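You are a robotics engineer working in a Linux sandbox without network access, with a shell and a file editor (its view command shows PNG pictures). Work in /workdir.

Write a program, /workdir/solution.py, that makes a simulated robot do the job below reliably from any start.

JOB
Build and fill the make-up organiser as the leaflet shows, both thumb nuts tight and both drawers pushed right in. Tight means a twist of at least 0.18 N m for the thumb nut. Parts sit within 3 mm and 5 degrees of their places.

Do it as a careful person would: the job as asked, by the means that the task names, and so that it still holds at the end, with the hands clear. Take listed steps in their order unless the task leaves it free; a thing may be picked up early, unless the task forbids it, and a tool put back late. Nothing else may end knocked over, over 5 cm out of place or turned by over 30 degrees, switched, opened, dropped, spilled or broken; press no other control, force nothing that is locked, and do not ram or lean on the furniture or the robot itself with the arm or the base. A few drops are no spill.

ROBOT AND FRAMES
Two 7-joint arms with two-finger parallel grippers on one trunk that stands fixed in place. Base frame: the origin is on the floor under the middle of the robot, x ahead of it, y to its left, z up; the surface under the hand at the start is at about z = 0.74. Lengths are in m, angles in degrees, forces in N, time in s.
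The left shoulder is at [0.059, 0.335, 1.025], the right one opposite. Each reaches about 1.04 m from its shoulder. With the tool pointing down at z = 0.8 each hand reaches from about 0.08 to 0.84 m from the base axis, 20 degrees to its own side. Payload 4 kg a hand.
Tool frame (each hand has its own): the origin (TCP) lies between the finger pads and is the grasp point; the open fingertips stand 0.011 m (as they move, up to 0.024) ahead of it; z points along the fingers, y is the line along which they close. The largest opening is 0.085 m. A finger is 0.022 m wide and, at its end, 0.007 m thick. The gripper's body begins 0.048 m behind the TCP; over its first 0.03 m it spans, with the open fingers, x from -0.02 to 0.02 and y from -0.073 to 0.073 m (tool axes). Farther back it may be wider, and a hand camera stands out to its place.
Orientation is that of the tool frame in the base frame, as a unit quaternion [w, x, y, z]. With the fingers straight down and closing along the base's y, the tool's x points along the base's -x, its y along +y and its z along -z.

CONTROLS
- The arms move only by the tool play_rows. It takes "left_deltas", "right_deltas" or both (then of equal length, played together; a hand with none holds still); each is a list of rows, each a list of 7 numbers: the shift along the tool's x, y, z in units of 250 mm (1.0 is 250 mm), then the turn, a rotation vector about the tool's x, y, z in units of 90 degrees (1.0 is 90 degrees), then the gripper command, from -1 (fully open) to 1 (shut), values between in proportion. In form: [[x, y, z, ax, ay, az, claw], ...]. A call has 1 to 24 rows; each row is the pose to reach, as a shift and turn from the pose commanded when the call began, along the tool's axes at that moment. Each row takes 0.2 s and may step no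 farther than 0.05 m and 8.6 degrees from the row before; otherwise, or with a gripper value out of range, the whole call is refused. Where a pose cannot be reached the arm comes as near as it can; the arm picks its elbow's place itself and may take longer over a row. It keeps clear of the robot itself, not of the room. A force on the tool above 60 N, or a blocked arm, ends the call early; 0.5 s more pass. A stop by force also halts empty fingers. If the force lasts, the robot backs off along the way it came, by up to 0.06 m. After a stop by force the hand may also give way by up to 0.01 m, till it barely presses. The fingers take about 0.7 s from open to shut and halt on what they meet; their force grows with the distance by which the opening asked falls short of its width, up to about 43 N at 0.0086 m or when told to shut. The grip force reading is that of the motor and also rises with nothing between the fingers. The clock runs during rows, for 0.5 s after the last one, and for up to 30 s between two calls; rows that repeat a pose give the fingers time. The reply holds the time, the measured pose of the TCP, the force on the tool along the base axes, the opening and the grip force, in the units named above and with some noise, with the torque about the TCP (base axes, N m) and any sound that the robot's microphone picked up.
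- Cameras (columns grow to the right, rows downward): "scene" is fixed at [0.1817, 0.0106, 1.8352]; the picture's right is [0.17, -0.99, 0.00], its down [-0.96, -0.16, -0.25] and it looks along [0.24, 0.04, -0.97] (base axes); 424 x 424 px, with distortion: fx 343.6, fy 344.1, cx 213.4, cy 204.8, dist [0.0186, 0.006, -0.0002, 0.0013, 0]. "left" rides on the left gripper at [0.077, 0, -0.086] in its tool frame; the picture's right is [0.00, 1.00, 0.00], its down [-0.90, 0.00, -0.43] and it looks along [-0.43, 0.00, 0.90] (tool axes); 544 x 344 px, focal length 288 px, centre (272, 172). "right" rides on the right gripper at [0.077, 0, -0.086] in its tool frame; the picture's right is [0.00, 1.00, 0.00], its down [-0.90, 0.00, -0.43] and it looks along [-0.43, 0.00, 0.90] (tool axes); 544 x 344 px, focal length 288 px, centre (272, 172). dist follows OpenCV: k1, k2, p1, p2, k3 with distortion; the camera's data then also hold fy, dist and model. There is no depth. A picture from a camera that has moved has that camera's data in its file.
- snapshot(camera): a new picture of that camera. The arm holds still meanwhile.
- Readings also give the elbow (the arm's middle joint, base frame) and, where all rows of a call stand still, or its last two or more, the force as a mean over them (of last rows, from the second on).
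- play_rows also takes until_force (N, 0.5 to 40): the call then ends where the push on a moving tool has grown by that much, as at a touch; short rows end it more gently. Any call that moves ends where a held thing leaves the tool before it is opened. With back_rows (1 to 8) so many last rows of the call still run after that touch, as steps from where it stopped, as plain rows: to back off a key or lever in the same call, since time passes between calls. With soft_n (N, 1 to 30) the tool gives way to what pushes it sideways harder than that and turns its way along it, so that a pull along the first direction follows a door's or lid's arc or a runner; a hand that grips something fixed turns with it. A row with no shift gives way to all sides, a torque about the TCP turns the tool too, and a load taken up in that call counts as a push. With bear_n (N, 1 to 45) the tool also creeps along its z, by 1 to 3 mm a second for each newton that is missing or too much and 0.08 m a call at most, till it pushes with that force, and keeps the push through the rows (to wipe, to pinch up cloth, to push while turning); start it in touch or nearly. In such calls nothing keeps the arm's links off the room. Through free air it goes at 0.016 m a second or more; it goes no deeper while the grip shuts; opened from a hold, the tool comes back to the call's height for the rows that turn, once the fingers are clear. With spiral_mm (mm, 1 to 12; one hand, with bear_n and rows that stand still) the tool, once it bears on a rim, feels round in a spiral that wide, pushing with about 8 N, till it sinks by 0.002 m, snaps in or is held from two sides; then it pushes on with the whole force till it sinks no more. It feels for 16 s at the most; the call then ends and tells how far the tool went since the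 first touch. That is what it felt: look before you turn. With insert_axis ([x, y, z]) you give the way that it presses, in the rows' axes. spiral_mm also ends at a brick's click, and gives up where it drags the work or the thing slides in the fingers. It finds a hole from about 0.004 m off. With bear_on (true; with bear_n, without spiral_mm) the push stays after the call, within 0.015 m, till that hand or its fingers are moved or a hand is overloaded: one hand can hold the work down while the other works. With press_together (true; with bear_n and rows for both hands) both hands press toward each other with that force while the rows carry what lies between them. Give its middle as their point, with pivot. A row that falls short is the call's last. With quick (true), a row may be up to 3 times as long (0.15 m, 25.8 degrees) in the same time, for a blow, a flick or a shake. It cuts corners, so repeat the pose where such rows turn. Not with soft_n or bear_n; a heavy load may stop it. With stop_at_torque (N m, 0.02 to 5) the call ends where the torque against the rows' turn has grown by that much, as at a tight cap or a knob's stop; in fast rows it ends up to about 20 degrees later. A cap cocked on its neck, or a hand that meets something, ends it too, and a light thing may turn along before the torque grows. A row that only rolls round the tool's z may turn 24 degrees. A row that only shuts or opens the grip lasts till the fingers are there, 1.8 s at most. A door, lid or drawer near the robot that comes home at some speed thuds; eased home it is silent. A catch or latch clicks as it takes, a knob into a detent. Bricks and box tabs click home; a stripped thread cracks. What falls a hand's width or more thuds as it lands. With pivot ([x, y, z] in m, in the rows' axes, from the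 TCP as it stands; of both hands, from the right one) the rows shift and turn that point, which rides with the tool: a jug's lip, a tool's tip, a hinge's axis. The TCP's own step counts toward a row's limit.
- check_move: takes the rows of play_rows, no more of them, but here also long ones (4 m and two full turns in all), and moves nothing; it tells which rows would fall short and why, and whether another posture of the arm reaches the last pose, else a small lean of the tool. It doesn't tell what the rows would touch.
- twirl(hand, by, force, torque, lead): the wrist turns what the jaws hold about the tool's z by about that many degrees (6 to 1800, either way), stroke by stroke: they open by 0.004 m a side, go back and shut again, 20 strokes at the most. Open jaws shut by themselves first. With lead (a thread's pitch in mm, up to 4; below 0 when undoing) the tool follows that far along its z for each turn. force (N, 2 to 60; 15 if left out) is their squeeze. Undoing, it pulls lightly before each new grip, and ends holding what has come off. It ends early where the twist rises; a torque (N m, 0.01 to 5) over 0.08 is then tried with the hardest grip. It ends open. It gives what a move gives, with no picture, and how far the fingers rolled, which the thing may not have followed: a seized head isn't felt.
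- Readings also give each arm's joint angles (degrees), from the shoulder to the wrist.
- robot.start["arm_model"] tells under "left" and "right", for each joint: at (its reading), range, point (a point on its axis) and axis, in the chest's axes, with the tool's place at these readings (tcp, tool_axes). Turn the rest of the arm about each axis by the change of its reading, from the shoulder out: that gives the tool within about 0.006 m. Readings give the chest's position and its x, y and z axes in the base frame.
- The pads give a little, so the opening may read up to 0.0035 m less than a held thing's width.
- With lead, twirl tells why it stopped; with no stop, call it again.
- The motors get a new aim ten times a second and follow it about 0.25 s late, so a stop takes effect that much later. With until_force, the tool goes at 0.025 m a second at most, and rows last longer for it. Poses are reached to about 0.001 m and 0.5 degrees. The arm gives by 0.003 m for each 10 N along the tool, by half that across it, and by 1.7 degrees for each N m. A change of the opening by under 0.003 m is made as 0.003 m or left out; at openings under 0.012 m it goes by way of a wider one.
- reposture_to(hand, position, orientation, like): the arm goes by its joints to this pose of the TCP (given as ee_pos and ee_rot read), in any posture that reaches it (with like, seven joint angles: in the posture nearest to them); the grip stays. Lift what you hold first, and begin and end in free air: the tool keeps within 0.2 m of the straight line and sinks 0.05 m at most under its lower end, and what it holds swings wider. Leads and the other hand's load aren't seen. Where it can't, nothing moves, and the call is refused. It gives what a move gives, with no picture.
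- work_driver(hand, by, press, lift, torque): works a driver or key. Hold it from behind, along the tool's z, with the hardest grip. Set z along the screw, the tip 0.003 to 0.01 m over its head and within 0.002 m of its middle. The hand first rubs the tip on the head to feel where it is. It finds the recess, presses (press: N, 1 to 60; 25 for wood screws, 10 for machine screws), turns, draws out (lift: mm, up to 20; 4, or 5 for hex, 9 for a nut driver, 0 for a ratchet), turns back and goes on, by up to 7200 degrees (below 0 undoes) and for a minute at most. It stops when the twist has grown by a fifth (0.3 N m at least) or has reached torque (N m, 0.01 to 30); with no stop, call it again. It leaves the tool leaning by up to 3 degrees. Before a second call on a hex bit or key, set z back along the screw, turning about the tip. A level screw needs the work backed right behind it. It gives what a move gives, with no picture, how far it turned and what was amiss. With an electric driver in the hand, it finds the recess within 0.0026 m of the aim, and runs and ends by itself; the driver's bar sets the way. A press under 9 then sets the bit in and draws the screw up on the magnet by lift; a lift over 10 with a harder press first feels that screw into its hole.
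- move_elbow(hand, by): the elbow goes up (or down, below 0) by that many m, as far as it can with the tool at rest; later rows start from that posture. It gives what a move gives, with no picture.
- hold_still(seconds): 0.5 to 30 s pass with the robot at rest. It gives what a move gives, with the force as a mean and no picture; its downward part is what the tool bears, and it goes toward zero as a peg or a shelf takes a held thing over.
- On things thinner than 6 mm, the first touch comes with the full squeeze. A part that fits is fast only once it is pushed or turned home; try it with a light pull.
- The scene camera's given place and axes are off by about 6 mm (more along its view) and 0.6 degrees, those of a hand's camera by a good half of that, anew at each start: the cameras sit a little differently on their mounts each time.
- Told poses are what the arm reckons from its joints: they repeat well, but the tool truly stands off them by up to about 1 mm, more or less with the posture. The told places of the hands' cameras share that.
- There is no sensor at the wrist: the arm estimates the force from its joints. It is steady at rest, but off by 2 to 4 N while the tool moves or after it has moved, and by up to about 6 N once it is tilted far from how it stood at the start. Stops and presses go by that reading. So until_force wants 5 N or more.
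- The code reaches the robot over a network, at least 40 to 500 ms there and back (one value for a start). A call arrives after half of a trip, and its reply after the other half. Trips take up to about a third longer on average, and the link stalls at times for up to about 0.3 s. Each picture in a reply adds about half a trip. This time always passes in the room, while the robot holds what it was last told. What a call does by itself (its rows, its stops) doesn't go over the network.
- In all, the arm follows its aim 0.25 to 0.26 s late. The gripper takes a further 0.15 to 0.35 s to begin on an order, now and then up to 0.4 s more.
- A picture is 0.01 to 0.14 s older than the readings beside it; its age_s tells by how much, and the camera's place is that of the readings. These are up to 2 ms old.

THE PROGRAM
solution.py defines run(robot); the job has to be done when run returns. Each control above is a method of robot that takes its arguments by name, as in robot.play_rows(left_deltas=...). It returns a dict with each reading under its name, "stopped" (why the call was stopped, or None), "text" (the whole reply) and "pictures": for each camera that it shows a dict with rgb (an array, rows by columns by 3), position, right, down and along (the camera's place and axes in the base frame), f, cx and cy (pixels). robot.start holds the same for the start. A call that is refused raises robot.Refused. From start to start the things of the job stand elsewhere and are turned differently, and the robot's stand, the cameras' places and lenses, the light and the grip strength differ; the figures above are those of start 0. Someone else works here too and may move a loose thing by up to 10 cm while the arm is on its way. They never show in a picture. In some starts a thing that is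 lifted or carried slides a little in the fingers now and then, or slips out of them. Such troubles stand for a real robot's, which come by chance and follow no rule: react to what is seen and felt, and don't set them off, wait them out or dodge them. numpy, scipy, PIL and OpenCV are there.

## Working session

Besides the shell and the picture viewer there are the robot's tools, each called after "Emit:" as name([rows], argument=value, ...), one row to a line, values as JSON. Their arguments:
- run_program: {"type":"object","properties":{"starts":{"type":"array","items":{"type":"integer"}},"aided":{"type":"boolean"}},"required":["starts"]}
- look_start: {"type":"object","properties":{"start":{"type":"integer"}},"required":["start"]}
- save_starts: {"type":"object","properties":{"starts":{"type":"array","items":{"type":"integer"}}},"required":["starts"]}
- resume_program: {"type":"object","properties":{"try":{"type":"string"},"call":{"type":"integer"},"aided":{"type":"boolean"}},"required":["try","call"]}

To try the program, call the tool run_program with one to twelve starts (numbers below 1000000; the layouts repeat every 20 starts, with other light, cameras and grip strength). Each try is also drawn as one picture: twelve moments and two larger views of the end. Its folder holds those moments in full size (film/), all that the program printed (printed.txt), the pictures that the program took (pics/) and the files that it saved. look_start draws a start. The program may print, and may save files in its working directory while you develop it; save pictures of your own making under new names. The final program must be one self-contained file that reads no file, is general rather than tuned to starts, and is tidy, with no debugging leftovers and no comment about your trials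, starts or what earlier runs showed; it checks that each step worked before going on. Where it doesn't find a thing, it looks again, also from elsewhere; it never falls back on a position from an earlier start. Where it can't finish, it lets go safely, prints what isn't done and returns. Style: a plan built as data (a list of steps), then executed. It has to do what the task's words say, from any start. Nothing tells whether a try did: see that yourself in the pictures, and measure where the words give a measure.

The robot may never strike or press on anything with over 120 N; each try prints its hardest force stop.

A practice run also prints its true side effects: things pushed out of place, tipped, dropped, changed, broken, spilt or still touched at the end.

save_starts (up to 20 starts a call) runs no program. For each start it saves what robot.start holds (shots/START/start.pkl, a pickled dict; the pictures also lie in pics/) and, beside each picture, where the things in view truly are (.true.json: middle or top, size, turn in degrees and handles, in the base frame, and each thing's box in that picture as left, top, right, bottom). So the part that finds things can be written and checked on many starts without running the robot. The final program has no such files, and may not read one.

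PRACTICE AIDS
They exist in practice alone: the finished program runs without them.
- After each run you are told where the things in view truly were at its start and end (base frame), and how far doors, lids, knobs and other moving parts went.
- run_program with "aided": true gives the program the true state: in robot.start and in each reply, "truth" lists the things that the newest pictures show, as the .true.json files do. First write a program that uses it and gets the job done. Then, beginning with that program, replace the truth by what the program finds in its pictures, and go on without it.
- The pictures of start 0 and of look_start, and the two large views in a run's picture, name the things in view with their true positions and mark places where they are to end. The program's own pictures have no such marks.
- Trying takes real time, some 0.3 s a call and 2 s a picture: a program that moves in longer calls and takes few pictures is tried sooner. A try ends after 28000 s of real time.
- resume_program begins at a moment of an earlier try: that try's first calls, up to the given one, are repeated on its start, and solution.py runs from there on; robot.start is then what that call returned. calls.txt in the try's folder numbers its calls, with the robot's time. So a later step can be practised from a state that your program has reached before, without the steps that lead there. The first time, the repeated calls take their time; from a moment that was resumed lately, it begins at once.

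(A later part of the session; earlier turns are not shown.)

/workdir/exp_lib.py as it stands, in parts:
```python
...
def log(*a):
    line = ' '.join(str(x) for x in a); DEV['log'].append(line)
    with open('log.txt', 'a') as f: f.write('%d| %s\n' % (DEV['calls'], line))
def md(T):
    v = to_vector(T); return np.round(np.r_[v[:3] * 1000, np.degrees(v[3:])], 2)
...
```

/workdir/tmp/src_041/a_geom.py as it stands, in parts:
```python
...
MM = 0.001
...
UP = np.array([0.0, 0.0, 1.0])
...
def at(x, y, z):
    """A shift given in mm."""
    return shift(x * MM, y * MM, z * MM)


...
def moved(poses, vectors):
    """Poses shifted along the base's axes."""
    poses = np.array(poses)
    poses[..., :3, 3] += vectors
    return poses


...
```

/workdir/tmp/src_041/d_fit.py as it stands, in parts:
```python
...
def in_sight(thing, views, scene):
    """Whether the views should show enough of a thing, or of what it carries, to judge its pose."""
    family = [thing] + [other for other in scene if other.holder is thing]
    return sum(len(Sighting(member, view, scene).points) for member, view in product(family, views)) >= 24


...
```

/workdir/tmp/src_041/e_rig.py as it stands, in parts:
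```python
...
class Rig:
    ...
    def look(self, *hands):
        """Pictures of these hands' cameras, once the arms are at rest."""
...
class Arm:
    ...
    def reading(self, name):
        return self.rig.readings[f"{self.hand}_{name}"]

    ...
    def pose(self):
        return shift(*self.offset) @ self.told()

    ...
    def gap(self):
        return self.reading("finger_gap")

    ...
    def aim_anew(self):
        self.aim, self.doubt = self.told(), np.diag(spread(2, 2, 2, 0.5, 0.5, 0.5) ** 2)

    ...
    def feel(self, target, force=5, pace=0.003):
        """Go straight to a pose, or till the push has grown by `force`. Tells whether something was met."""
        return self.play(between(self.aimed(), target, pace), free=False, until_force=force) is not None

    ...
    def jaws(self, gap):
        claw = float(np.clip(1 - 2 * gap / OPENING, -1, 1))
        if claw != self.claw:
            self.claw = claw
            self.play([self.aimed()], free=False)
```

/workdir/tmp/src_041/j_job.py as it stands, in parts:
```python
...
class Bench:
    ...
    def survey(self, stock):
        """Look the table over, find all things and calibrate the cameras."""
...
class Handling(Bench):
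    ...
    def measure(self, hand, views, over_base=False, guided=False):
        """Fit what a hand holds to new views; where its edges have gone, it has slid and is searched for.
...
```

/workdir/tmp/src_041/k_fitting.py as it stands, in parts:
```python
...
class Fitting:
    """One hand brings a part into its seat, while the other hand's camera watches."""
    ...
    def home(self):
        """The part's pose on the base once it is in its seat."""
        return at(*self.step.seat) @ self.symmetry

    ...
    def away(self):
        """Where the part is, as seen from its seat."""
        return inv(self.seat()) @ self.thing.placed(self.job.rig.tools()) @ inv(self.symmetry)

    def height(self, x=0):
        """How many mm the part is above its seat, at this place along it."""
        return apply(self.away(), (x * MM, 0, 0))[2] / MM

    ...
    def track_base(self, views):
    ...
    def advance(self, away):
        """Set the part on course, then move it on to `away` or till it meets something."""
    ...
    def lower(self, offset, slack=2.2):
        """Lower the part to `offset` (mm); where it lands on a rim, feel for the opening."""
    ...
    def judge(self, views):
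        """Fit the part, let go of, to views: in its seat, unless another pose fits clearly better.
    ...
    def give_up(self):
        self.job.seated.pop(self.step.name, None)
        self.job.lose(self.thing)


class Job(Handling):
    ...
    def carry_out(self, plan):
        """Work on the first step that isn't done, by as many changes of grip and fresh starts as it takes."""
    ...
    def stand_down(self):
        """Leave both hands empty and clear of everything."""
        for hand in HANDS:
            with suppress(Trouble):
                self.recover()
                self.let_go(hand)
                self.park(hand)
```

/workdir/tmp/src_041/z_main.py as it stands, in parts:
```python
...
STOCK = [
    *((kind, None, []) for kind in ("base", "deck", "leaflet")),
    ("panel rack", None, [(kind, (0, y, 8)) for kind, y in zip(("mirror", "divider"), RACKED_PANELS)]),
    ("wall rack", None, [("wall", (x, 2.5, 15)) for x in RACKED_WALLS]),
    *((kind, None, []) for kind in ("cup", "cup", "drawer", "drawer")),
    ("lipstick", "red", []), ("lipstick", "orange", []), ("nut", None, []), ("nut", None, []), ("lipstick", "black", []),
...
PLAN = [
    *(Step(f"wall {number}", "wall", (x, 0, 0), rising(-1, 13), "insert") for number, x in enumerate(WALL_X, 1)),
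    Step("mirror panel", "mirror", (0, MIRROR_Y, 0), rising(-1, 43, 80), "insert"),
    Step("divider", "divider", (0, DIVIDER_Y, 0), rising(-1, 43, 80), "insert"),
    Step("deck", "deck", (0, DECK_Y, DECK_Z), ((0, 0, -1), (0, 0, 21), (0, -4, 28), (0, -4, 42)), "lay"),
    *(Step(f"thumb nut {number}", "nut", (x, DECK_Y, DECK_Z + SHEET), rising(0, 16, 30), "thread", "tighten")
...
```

```bash
cd /workdir && cat > x10.py <<'E'

def prepare(job):
    for a in job.arms.values():
        a.aim_anew(); a.claw = 2
        a.jaws(max(a.gap(), 0.02))
    job.fitting = None
    for name in ("wall 1", "wall 3"): job.seated[name].give_up()
    globals()['EFFORT'] = 30
def script(job):
    prepare(job)
    try: job.carry_out(PLAN[:4]); print('done')
    except Trouble as e: log('!! FAILED', e); print(repr(e))
    job.stand_down()
E
python mk.py x10.py resume=042_start144:194; sed -n 145,200p src/c_shapes.py; cat src/z_main.py; python pp.py 041_start144 242 383 5 0.6
```

```text
resume at mirror panel
    for x in (-STUD_X, STUD_X):
        boxes += round_boxes((x, DECK_Y, 0), 2, 8, (0, DECK_Z)) + [[span(x, 4), span(DECK_Y, 4), (DECK_Z, STUD_TOP)]]
        rods += [((x, DECK_Y, 4), (x, DECK_Y, DECK_Z), 7.8), ((x, DECK_Y, 46), (x, DECK_Y, STUD_TOP - 1), 2.9)]
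    return Shape(boxes, lines, rods=rods)


def wall_shape():
    front, step, rear, low, top, notch = -60, -2, 62, DECK_Z, WALL_TOP, WALL_TOP / 2
    outline = [(front, 0)]
    for y in TAB_Y:
        outline += [(y - 10, 0), (y - 10, -TAB_DEPTH), (y + 10, -TAB_DEPTH), (y + 10, 0)]
    outline += [(rear, 0), (rear, top)]
    for y in (MIRROR_Y, DIVIDER_Y):
        outline += [(y + 2.85, top), (y + 2.85, notch), (y - 2.85, notch), (y - 2.85, top)]
    outline += [(step, top), (step, low), (DECK_Y + 10, low), (DECK_Y + 10, low + 4.6),
                (DECK_Y - 10, low + 4.6), (DECK_Y - 10, low), (front, low)]
    pieces = [((front, rear), (0, notch)), ((front, step), (notch, low)), (span(DECK_Y, 20), (low, low + 4.6)),
              ((step, DIVIDER_Y - 3), (notch, top)), ((DIVIDER_Y + 3, MIRROR_Y - 3), (notch, top)),
              ((MIRROR_Y + 3, rear), (notch, top))] + [(span(y, 20), (-TAB_DEPTH, 0)) for y in TAB_Y]
    return Shape([[span(0, SHEET), y, z] for y, z in pieces], sheet(outline, 0, SHEET))


def panel_shape(disc):
    top, notch = WALL_TOP, WALL_TOP / 2
    outline, cuts = [(-142, top), (-142, 0)], [-142]
    for x in WALL_X:
        outline += [(x - 3, 0), (x - 3, notch), (x + 3, notch), (x + 3, 0)]
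        cuts += [x - 3, x + 3]
    outline += [(142, 0), (142, top)]
    cuts += [142]
    across = span(0, SHEET)
    boxes = [[(-142, 142), across, (notch, top)]] + [[x, across, (0, notch)] for x in zip(cuts[::2], cuts[1::2])]
    lines = [(start, end, 0, start[1] + end[1], 0) for start, end in sheet(outline, 1, SHEET)]
    if not disc:
        return Shape(boxes, lines)
    boxes += round_boxes((0, 0, 123), 1, 55, across, range(12, 79, 11))
    rims, glass = [((0, y, 123), 1, 55.0, 0, y, 0) for y in across], ((0, -3.8, 126), 1, 49.85, 0, -1, 0)
    return Shape(boxes, lines, rims, marks=[glass])


def deck_shape():
    lines = level_loop(0, 0, 336, 57, SHEET)
    for x in WALL_X:
        lines += level_loop(x, 0, *SLOT, SHEET)
    for x in WELL_X:
        lines += level_loop(x, 0, WELL, WELL, SHEET)
    for x in (-STUD_X, STUD_X):
        lines += level_loop(x, 0, 6.6, 6.6, SHEET)
    return Shape([[(-168, 168), (-28.5, 28.5), (0, SHEET)]], lines)


def tub_shape(size, side, knob):
    width, depth, height = size
    lines = [(start, end, *sign * unit(np.add(start, end) * (1, 1, 0))) for sign, less, inset in ((1, 0, 4), (-1, 2 * side, 3))
             for start, end in level_loop(0, 0, width - less, depth - less, height - 0.6, inset)]
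    lines += level_loop(0, 0, width, depth, 0.6, 4)


# ---------------------------------------------------------------- the plan

# What stands on the table: kind, colour, and what it carries where (mm).
STOCK = [
    *((kind, None, []) for kind in ("base", "deck", "leaflet")),
    ("panel rack", None, [(kind, (0, y, 8)) for kind, y in zip(("mirror", "divider"), RACKED_PANELS)]),
    ("wall rack", None, [("wall", (x, 2.5, 15)) for x in RACKED_WALLS]),
    *((kind, None, []) for kind in ("cup", "cup", "drawer", "drawer")),
    ("lipstick", "red", []), ("lipstick", "orange", []), ("nut", None, []), ("nut", None, []), ("lipstick", "black", []),
]


def rising(*heights):
    return tuple((0, 0, height) for height in heights)


PLAN = [
    *(Step(f"wall {number}", "wall", (x, 0, 0), rising(-1, 13), "insert") for number, x in enumerate(WALL_X, 1)),
    Step("mirror panel", "mirror", (0, MIRROR_Y, 0), rising(-1, 43, 80), "insert"),
    Step("divider", "divider", (0, DIVIDER_Y, 0), rising(-1, 43, 80), "insert"),
    Step("deck", "deck", (0, DECK_Y, DECK_Z), ((0, 0, -1), (0, 0, 21), (0, -4, 28), (0, -4, 42)), "lay"),
    *(Step(f"thumb nut {number}", "nut", (x, DECK_Y, DECK_Z + SHEET), rising(0, 16, 30), "thread", "tighten")
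      for number, x in enumerate((-STUD_X, STUD_X), 1)),
    *(Step(f"drawer {number}", "drawer", (x, -23.5, 0), ((0, -41.5, 0.6), (0, -69, 0.6), (0, -69, 25)), "slide", "push")
      for number, x in enumerate((-86, 86), 1)),
    *(Step(f"cup {number}", "cup", (x, 30, 0), rising(-1, 81), "insert") for number, x in enumerate((-86, 86), 1)),
    *(Step(f"{colour} lipstick", "lipstick", (x, DECK_Y, -WELL_DEPTH), rising(-1, 58), "insert", colour=colour)
      for colour, x in zip(("red", "orange", "black"), WELL_X)),
]


def run(robot):
    job = Job(robot)
    try:
        job.survey(STOCK)
        job.carry_out(PLAN)
    except Exception as trouble:
        print(f"Stopped: {trouble}. Not done:", ", ".join(step.name for step in job.left_of(PLAN)))
    job.stand_down()
```

Emit:
resume_program(try="041_start144", call=322)

```text
start 144: the program ran to its end; ended at 2043 s after 532 calls; force stops 0; side effects: none; picture: runs/043_start144/film.png
truly, at the start (base frame, m): organiser base middle [0.469, 0.204, 0.777], turned -83.0 degrees; stepped wall panel middle [0.561, 0.555, 0.789], turned -77.0 degrees; stepped wall panel middle [0.571, 0.514, 0.789], turned -77.0 degrees; stepped wall panel middle [0.58, 0.473, 0.789], turned -77.0 degrees; stepped wall panel middle [0.59, 0.433, 0.789], turned -77.0 degrees; slotted divider middle [0.436, -0.046, 0.785], turned -175.0 degrees; mirror panel middle [0.439, -0.09, 0.837], turned -175.0 degrees; deck board middle [0.298, 0.187, 0.753], turned -88.0 degrees; small drawer middle [0.319, 0.444, 0.759], turned -85.0 degrees; brush cup middle [0.454, -0.241, 0.789], turned -32.0 degrees; small drawer middle [0.337, 0.66, 0.759], turned 44.0 degrees; brush cup middle [0.576, -0.218, 0.789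], turned -165.0 degrees; lipstick middle [0.231, -0.169, 0.781], turned -114.0 degrees; lipstick middle [0.376, -0.182, 0.781], turned -93.0 degrees; lipstick middle [0.329, -0.232, 0.781], turned -52.0 degrees; thumb nut middle [0.43, -0.149, 0.746], turned 4.0 degrees
truly, at the end (base frame, m): organiser base middle [0.476, 0.19, 0.777], turned -83.0 degrees; stepped wall panel middle [0.483, 0.141, 0.799], turned -82.0 degrees; stepped wall panel middle [0.472, 0.233, 0.79], turned -83.0 degrees; stepped wall panel middle [0.462, 0.318, 0.79], turned -83.0 degrees; stepped wall panel middle [0.495, 0.057, 0.793], turned -83.0 degrees; slotted divider middle [0.416, -0.068, 0.785], turned 173.0 degrees; mirror panel middle [0.555, 0.015, 0.844], turned -83.0 degrees; deck board middle [0.299, 0.187, 0.753], turned -89.0 degrees; small drawer middle [0.319, 0.444, 0.759], turned -85.0 degrees; brush cup middle [0.454, -0.241, 0.789], turned -32.0 degrees; small drawer middle [0.337, 0.66, 0.759], turned 44.0 degrees; brush cup middle [0.576, -0.218, 0.789], turned -165.0 degrees; lipstick middle [0.231, -0.169, 0.781], turned -114.0 degrees; lipstick middle [0.376, -0.182, 0.781], turned -93.0 degrees; lipstick middle [0.329, -0.232, 0.781], turned -52.0 degrees; thumb nut middle [0.43, -0.149, 0.746], turned 4.0 degrees
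Trouble("the wall isn't where it was")
```

```bash
cd /workdir; cut -c1-170 runs/043_start144/log.txt | head -70
```

```text
196|    doubt wall white
196|    doubt wall white
196| == checkpoint wall 1 clock 757.1 real 313
208|    below 0.2 [ -2.34  -0.91 -13.74   0.66   0.33  -1.36]
208|    located False 0.1 0.32 [183.96 274.35 742.5   -0.01  90.     0.01]
208|    located True 0.54 0.98 [469.24 157.88 757.89 -60.18 -75.39 -59.06]
215|    below 0.97 [ 0.26  0.56 -0.13  0.01  0.8  -0.05]
215|    examined True [469.96 157.75 758.29 -59.62 -74.52 -59.14]
215|    refind wall [469.96 157.75 758.29 -59.62 -74.52 -59.14] moved [176.55  -4.05   2.63   4.47 -89.95   5.44]
226|    below 0.25 [ 1.23 -3.18  5.99 -1.23  2.25  0.61]
226|    located False 0.12 0.41 [183.14 257.66 742.5    0.04  90.    -0.04]
226|    located True 0.21 0.55 [224.75 250.03 795.73 -65.84  32.42  22.12]
226|    located True 0.19 0.31 [268.74 269.61 761.8   -4.27 -42.19   7.94]
226|    located True 0.19 0.4 [265.66 269.86 759.74  -1.68  -9.29   2.83]
226|    located True 0.2 0.46 [225.94 252.   797.02 -67.14  32.05  22.56]
234|    note move_elbow left None ['left hand out of reach, approached as far as the arm can: row 1']
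252|    note move_elbow right None ['right hand out of reach, approached as far as the arm can: row 1']
263|    note move_elbow right None ['right hand out of reach, approached as far as the arm can: row 1']
267|    note move_elbow right None ['right hand out of reach, approached as far as the arm can: row 1']
270|    below 0.22 [1.77 4.92 2.04 1.3  1.42 1.93]
270|    located False 0.13 0.6 [584.51 -22.42 742.5    0.71  90.    -0.71]
270|    located True 0.23 0.04 [ 870.5  -240.05  812.38   48.27    8.89  169.01]
270|    located True 0.0 0.0 [ 870.5  -240.05  812.38   48.27    8.89  169.01]
270|    located True 0.0 0.0 [ 870.5  -240.05  812.38   48.27    8.89  169.01]
270|    located True 0.0 0.0 [ 870.5  -240.05  812.38   48.27    8.89  169.01]
270| !! missing wall
274|    refit wall 0.96 [ 0.02 -0.28 -0.42 -0.11 -0.   -0.02]
278|    refit wall 0.97 [ 0.18 -0.22 -0.   -0.06 -0.02 -0.03]
279|    grasp left wall err [-0.31 -0.18  0.14  0.04 -0.16 -0.18] gap 0.0524 52 [ 19.57 -33.    18.8  -69.28 -69.28  69.28]
283|    measure wall 1 0.92 held [-0.24  0.04  0.02 -0.26  0.36 -0.07] 0.0524
284|    note play_rows left stopped in row 20 (left hand): the held thing left the tool; the commanded pose is now the measured one ['heard: thud', 'stopped in row 20 (le
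284| !! trouble the left arm was stopped: stopped in row 20 (left hand): the held thing left the tool; the commanded pose is now the measured one
284| == checkpoint trouble clock 966.1 real 421
285|    doubt wall white
298|    below 0.29 [-31.72  19.64  -9.13   0.26  -1.62   0.32]
298|    located False 0.37 0.58 [311.33  15.56 742.51 -13.    89.32  13.  ]
298|    located True 0.6 0.95 [312.95  16.33 762.9  -11.43 106.14  14.89]
304|    note move_elbow left None ['left hand out of reach, approached as far as the arm can: row 1']
306|    below 0.96 [-1.14 -0.63  0.17 -0.    0.01  0.  ]
306|    examined True [313.79  15.98 763.3  -11.32 106.03  14.99]
306|    refind wall [313.79  15.98 763.3  -11.32 106.03  14.99] moved [-172.8    70.72   98.82  -53.47 -171.47   -5.05]
312|    refit wall 0.97 [ 0.18 -0.2  -0.49 -0.03  0.01 -0.  ]
316|    refit wall 0.98 [ 0.   -0.16 -0.05 -0.07  0.04 -0.02]
317|    grasp right wall err [ 0.42 -0.62  0.69  0.05 -0.12  0.06] gap 0.0524 52 [-19.57 -33.    18.8   69.28  69.28  69.28]
321|    measure wall 1 0.86 held [ 0.61  0.34  0.36  0.16 -0.16 -0.28] 0.0524
322|    note play_rows right stopped in row 4 (right hand): the held thing left the tool; the commanded pose is now the measured one ['stopped in row 4 (right hand): the 
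322| !! trouble the right arm was stopped: stopped in row 4 (right hand): the held thing left the tool; the commanded pose is now the measured one
322| == checkpoint trouble clock 1049.2 real 455
323|    doubt wall white
335|    below 0.51 [107.4   -6.89  28.25   5.47  -3.03   4.83]
335|    located False 0.33 0.58 [307.71  18.46 742.5   -4.44  89.92   4.44]
335|    located True 0.61 0.94 [309.6   22.39 764.26  -2.28 107.5    2.83]
341|    note move_elbow left None ['left hand out of reach, approached as far as the arm can: row 1']
343|    below 0.93 [-0.56 -0.19  0.73 -0.01 -0.03 -0.01]
343|    examined True [310.44  22.25 764.35  -2.34 107.11   2.77]
343|    refind wall [310.44  22.25 764.35  -2.34 107.11   2.77] moved [107.38  -1.93  30.13  13.54   0.36  -0.09]
349|    refit wall 0.99 [ 0.11 -0.47 -0.33 -0.05  0.01 -0.01]
353|    refit wall 0.94 [-0.05  0.07 -0.17 -0.01  0.04  0.  ]
354|    grasp right wall err [-0.43 -0.06  0.8   0.2  -0.16 -0.15] gap 0.0524 52 [-19.57 -33.    18.8   69.28  69.28  69.28]
358|    measure wall 1 0.89 held [-0.3   0.21  0.59  0.12 -0.35 -0.18] 0.0524
359|    note play_rows right stopped in row 16 (right hand): the held thing left the tool; the commanded pose is now the measured one ['heard: thud', 'stopped in row 16 (
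359| !! trouble the right arm was stopped: stopped in row 16 (right hand): the held thing left the tool; the commanded pose is now the measured one
359| == checkpoint trouble clock 1134.3 real 494
360|    doubt wall white
372|    below 0.28 [48.24 18.82 23.82 -0.    1.42 -0.1 ]
372|    located False 0.43 0.67 [355.33  43.97 742.5  -21.5   88.12  21.5 ]
372|    located True 0.56 0.98 [356.41  42.53 744.96 -18.14  76.77  23.2 ]
379|    below 0.97 [-0.06 -0.13  0.59 -0.    0.01 -0.04]
379|    examined True [356.95  42.7  745.23 -18.52  76.73  22.74]
379|    refind wall [356.95  42.7  745.23 -18.52  76.73  22.74] moved [167.37 113.57  81.22 -84.04 -44.91   6.08]
```

View /workdir/tmp/m.png

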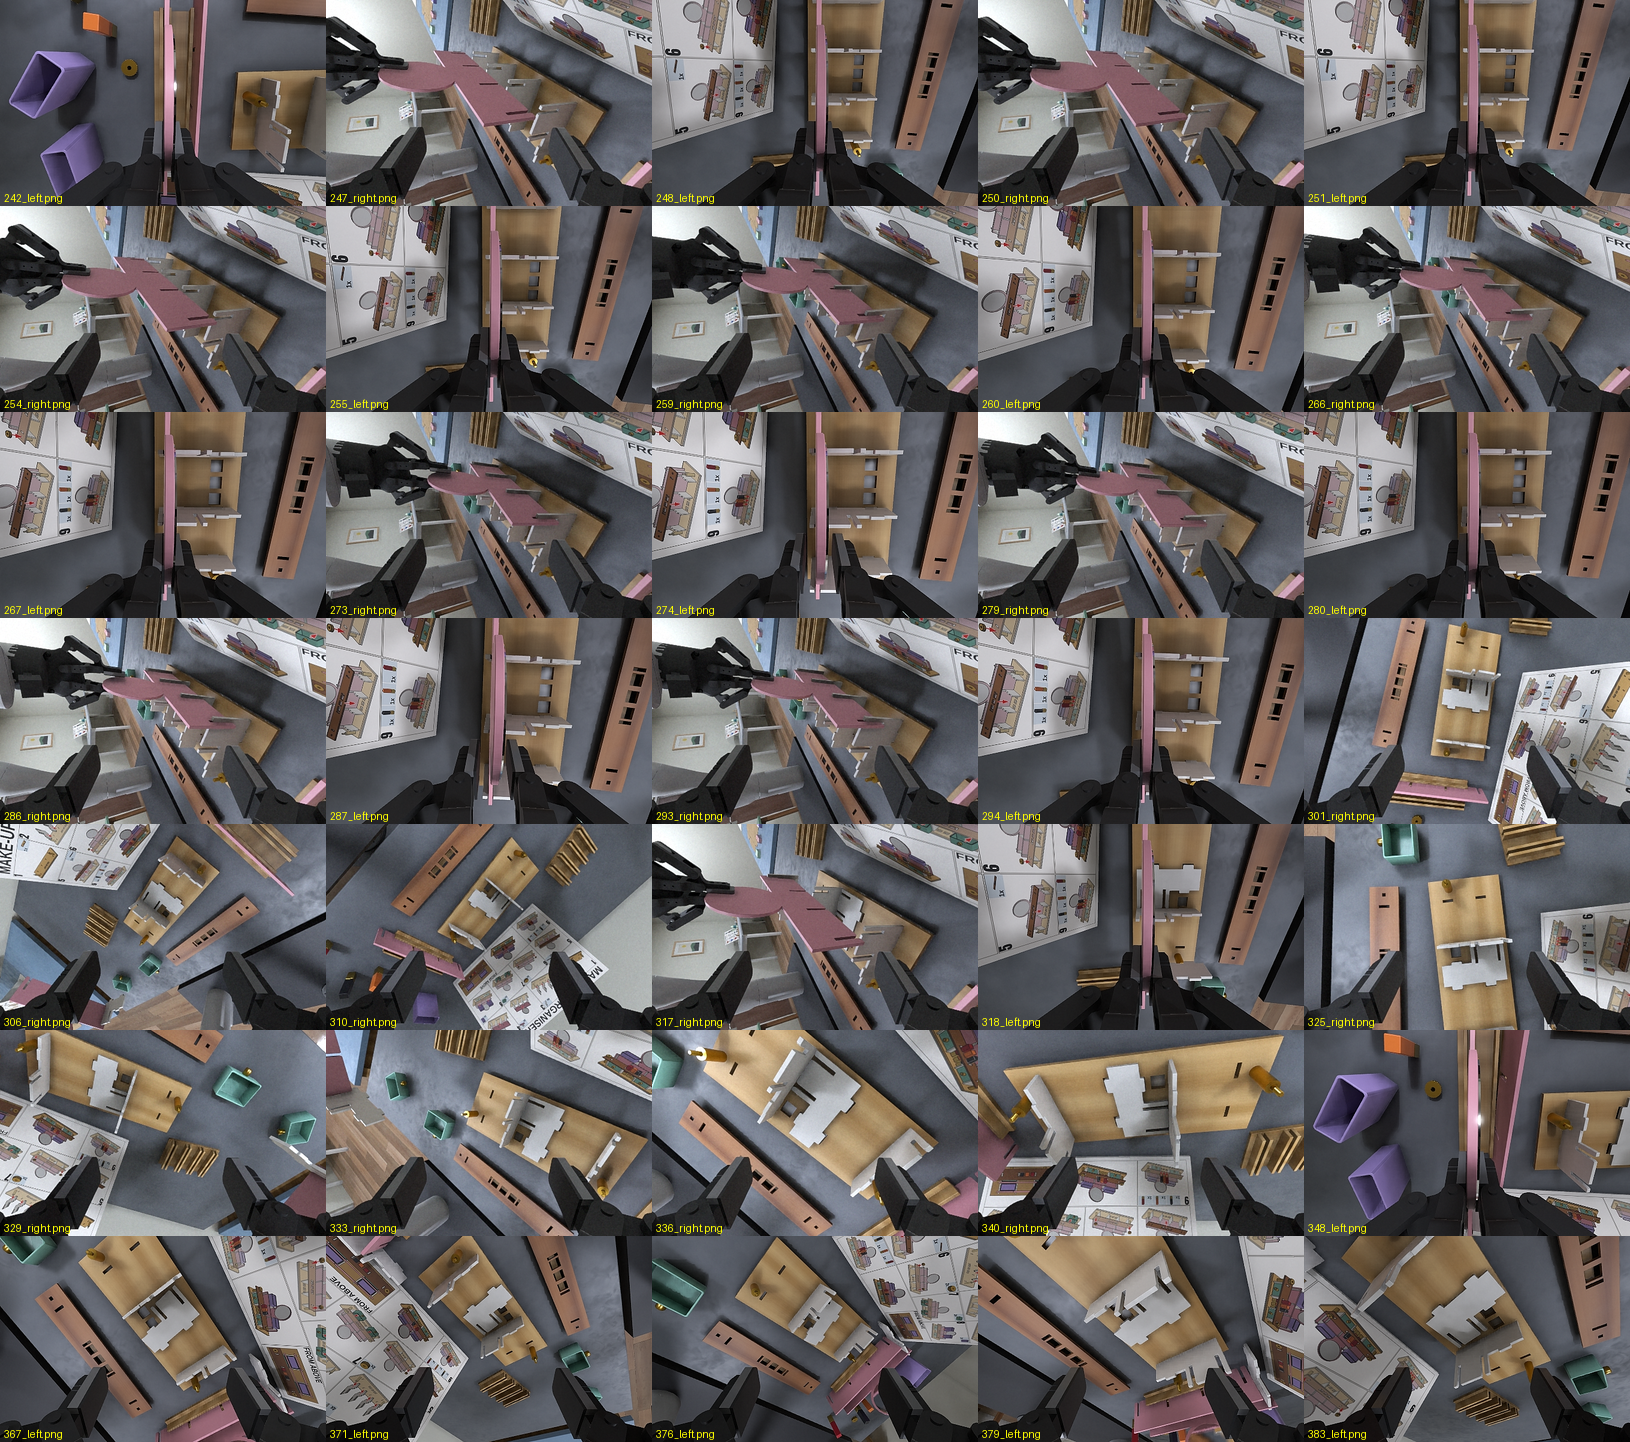

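```bash
cd /workdir && cut -c1-190 runs/043_start144/log.txt | tail -n +71 | grep -v "located\|below\|move_elbow" | head -120
```

```text
383|    refit wall 0.86 [ 2.51  0.29  0.91  0.42  0.01 -0.09]
387|    refit wall 0.85 [-2.06  0.08 -0.95 -0.22 -0.01  0.07]
388|    grasp left wall err [ 1.32  1.46 -1.13 -0.35 -0.09 -0.38] gap 0.064 64 [-16.89  30.    54.     0.    90.     0.  ]
392|    measure wall 1 0.95 held [ 0.81  0.24  0.04  0.01 -0.69  0.41] 0.064
397|    measure wall 1 0.85 held [ 0.82  0.03  0.09 -0.11 -0.81  0.33] 0.064
402|    refit wall 0.94 [-0.28 -0.62 -0.41 -0.13 -1.01 -0.39]
406|    refit wall 0.95 [-0.89 -0.14  0.06 -0.11  0.84  0.34]
407|    grasp right wall err [-0.37 -0.22  0.43 -0.7   0.22  0.17] gap 0.0048 5 [   0.     21.39   74.44 -110.4   110.4    29.58]
413|    measure wall 1 0.92 held [-0.13  0.36  0.47 -0.01  0.11 -0.09] 0.0052
413| == checkpoint held wall 1 clock 1246.0 real 548
419|    base 0.93 [ 0.15  0.99 -0.88 -0.05 -0.15  0.15]
419|    inspect wall 2 0.88 0 [ 0.09 -0.11  0.14  0.09 -0.3  -0.  ]
419|    inspect wall 4 0.97 0 [ 0.1  -0.16  0.07 -0.15  0.    0.02]
422|    base 0.94 [ 0.06 -0.07  0.04 -0.03 -0.08  0.01]
422|    measure wall 2 0.93 held [-0.11  0.44  1.08 -0.16 -0.13 -0.22] 0.0052
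423|    advance [ 0.  0. 13.]  [ 1.08 -0.26 11.66  0.08 -0.31 -0.01] [-0.1, 0.4, 1.4]
426|    base 0.91 [-0.04  0.2  -0.09  0.01 -0.01 -0.04]
426|    measure wall 2 0.96 held [-0.12  0.4   1.18 -0.09 -0.27 -0.18] 0.0052
427|    advance [ 0.  0. -1.]  [ 0.29  0.17 -0.07  0.18 -0.21 -0.04] [0.3, 1.0, 4.2]
429| == checkpoint let go wall 1 clock 1270.8 real 562
432|    base 0.92 [ 0.24 -0.34 -0.22 -0.08 -0.   -0.1 ]
432|    inspect wall 1 0.97 0 [ 0.   -0.45  0.02 -0.06  0.11  0.14]
432| == checkpoint wall 3 clock 1272.2 real 564
432|    doubt wall white
432| !! trouble the wall is nowhere to be seen
432| == checkpoint trouble clock 1272.2 real 564
487| !! missing wall
487|    doubt wall white
487| !! trouble the wall is nowhere to be seen
487| == checkpoint trouble clock 1391.5 real 635
506|    examined False [587.67  -8.72 758.87   0.43 -15.52 177.34]
541|    unwind right [-142.2, -21.7, -166.2, 73.6, 6.2, 62.2, -27.6]
551| !! missing wall
551|    doubt wall white
551| !! trouble the wall is nowhere to be seen
551| == checkpoint trouble clock 1583.4 real 750
570|    examined True [587.25 -23.82 746.55  -0.17  -0.16 179.43]
570|    refind wall [587.25 -23.82 746.55  -0.17  -0.16 179.43] moved [198.94  90.56  -8.43   0.16  -0.06 -97.47]
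577|    refit wall 0.92 [-0.51 -0.5  -0.02 -0.01 -0.05 -0.02]
581|    refit wall 0.91 [ 0.32 -0.1   0.02 -0.01 -0.04 -0.05]
582|    grasp left wall err [-0.3   0.04  0.41  0.1   0.11 -0.01] gap 0.0048 5 [  0.    28.    68.21 127.28 127.28   0.  ]
585|    measure wall 1 0.91 held [-0.62  0.48  1.13  0.4   0.03 -0.14] 0.0048
585| == checkpoint held wall 3 clock 1701.1 real 809
587|    short left [ 1.35 -1.04 -2.77 -2.05  0.27 -0.29] [21.1, 33.8, 3.5, 98.9, -5.6, 46.2, -21.4]
592|    base 0.67 [ 0.12 -0.01  1.77 -0.09  0.17  0.19]
592|    inspect wall 2 0.93 0 [-0.3  -0.02  0.07 -0.07  0.34 -0.  ]
592|    inspect wall 4 0.45 0.7 [ 0.26 -0.77 -0.68 -0.04  5.01 -0.36]
592|    doubt wall white
592| !! trouble wall 4 doesn't stand as it was put
592| == checkpoint trouble clock 1716.0 real 821
594|    note play_rows left stopped in row 4 (left hand): the force on the tool changed by as much as was asked; the commanded pose now lies on the row's line, as far along as the tool got [
596|    doubt wall white
616|    examined True [484.86  77.55 756.16   0.46   0.39 -83.2 ]
616|    refind wall [484.86  77.55 756.16   0.46   0.39 -83.2 ] moved [-0.91  0.56  0.48  0.26 -4.55  0.03]
633|    examined True [478.49 148.98 763.67 -10.68 -12.18 -82.6 ]
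633|    refind wall [478.49 148.98 763.67 -10.68 -12.18 -82.6 ] moved [  9.24   1.99  -8.12  -0.38 -12.79   0.05]
638|    refit wall 0.86 [ 0.2  -0.44 -0.07 -0.01 -0.07 -0.01]
642|    refit wall 0.86 [ 0.34 -0.24 -0.11  0.02 -0.03  0.12]
643|    grasp left wall err [-0.37  0.05  0.28 -0.07  0.07 -0.18] gap 0.0048 5 [  0.    28.    68.21 127.28 127.28   0.  ]
646|    slide? 0.76 0.84 [ 2.82 -0.06  5.25 -0.21 -4.13 -0.11]
646|    measure wall 1 0.84 held [ 2.7   0.15  5.04 -0.23 -4.29 -0.07] 0.0048
646| == checkpoint held wall 3 clock 1853.6 real 898
647|    short left [ 1.25 -0.12 -3.43 -1.99  0.33 -0.01] [22.7, 31.2, 2.5, 102.7, -1.0, 41.3, -27.0]
652|    base 0.9 [-0.58  0.08 -0.5  -0.   -0.05  0.02]
652|    inspect wall 2 0.94 0 [-0.22  0.05 -0.07  0.03  0.12 -0.13]
655|    base 0.89 [ 0.03 -0.08  0.01 -0.01 -0.03 -0.  ]
655|    slide? 0.41 0.61 [-2.93  0.53 -5.06 -0.47  3.28 -0.54]
655|    measure wall 2 0.61 held [ 0.11  0.26  0.31 -0.62  0.79 -0.76] 0.0068
656|    advance [ 0.  0. 13.]  [ 0.06 -0.25 12.53 -0.15 -0.06  0.58] [-0.6, -2.4, 4.2]
659|    base 0.88 [ 0.03 -0.29  0.08 -0.05  0.06 -0.  ]
659| !! trouble the wall has left the fingers
659| == checkpoint trouble clock 1873.4 real 915
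661|    note play_rows left stopped in row 3 (left hand): the force on the tool changed by as much as was asked; the commanded pose now lies on the row's line, as far along as the tool got [
663|    doubt wall white
719| !! missing wall
721|    short left [  7.95  -7.27 -16.38  -0.05   1.21  -1.24] [21.4, 37.0, -11.9, 85.0, 9.8, 58.4, -44.0]
722|    short left [-8.76  6.97 16.66  0.21 -1.29  1.3 ] [21.8, 40.4, -14.0, 85.9, 10.7, 56.5, -44.3]
725|    refit wall 0.31 [ 3.49 -1.02  0.06  0.03 -0.01 -2.92]
725|    doubt wall white
725| !! trouble the wall isn't where it was
725| == checkpoint trouble clock 2037.3 real 997
725| !! FAILED the wall isn't where it was
```

View /workdir/runs/043_start144/film.png

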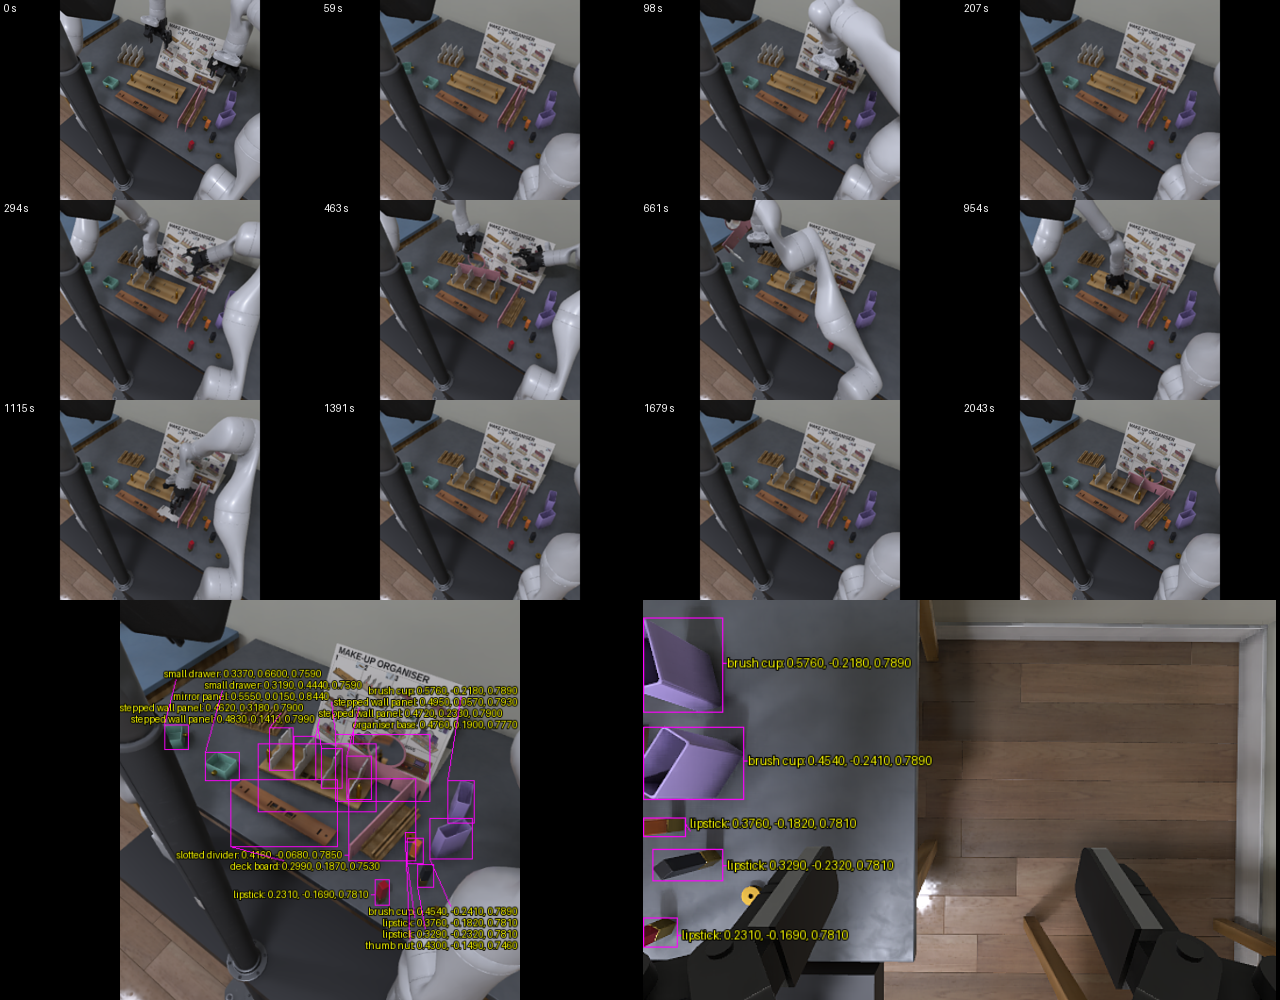

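```bash
cd /workdir && cat > x11.py <<'E'

_insert = Fitting.insert
TRIED = set()
def insert(self):
    kind = self.thing.kind
    if kind in ('mirror', 'divider') and kind not in TRIED:
        TRIED.add(kind)
        self.lower((0, 0, 80)); self.lower((0, 0, 43))
        for bias in (0, .7, -.7, 1.2, -1.2, 1.7, -1.7, 2.3, -2.3):
            self.measure()
            self.advance(at(bias, 0, 28))
            h, f, a = self.height(), self.arm.reading('ft_force'), md(self.away())
            self.arm.feel(moved(self.arm.pose(), (45 - h) * MM * UP), 15)
            views = self.job.look(*self.cameras); self.track_base(views); leans = []
            for name, wall in list(self.job.seated.items())[:4]:
                s = wall.judge(views) if in_sight(wall.thing, views, self.job.things) else 0
                leans.append('%.1f/%.1f(%.2f)' % (md(wall.away())[0], md(wall.away())[4], s)); wall.thing.pose = wall.home()
            log('TRIAL', kind, bias, 'h %.1f' % h, a, f, *leans)
    _insert(self)
Fitting.insert = insert
def script(job):
    globals()['EFFORT'] = 15
    job.survey(STOCK)
    try: job.carry_out(PLAN[:6]); print('done')
    except Trouble as e: log('!! FAILED', e); print(repr(e))
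    job.stand_down()
E
python mk.py x11.py; grep -n "failed_grips" -B2 -A4 src/h_plan.py | head -80
```

```text
46-        self.things = things
47-        self.arms = {hand: Kinematics(start, hand) for hand in HANDS}
48:        self.ignored, self.failed_grips = [], []
49-        self.area = None
50-
51-    def obstacles(self, moving=None):
52-        return [(thing.shape, thing.placed()) for thing in self.things
--
116-                 - 1.5 * self.arms[hand].sign * tools[:, 1, 3]
117-                 + 1.5 * np.exp(-np.maximum(room, 0) / 10) + np.exp(-np.maximum(gaps, 0) / 0.004))
118:        for failed in [berth.pose @ grip.pose for other, grip in self.failed_grips if other is thing]:
119-            costs += np.linalg.norm((tools - failed)[:, :3] @ (0.04, 0, -0.06, 1), axis=1) < 0.018
120-        return np.where(gaps > 0.0012, costs, np.inf)
121-
122-    def rate_takings(self, hand, thing, grips):
```

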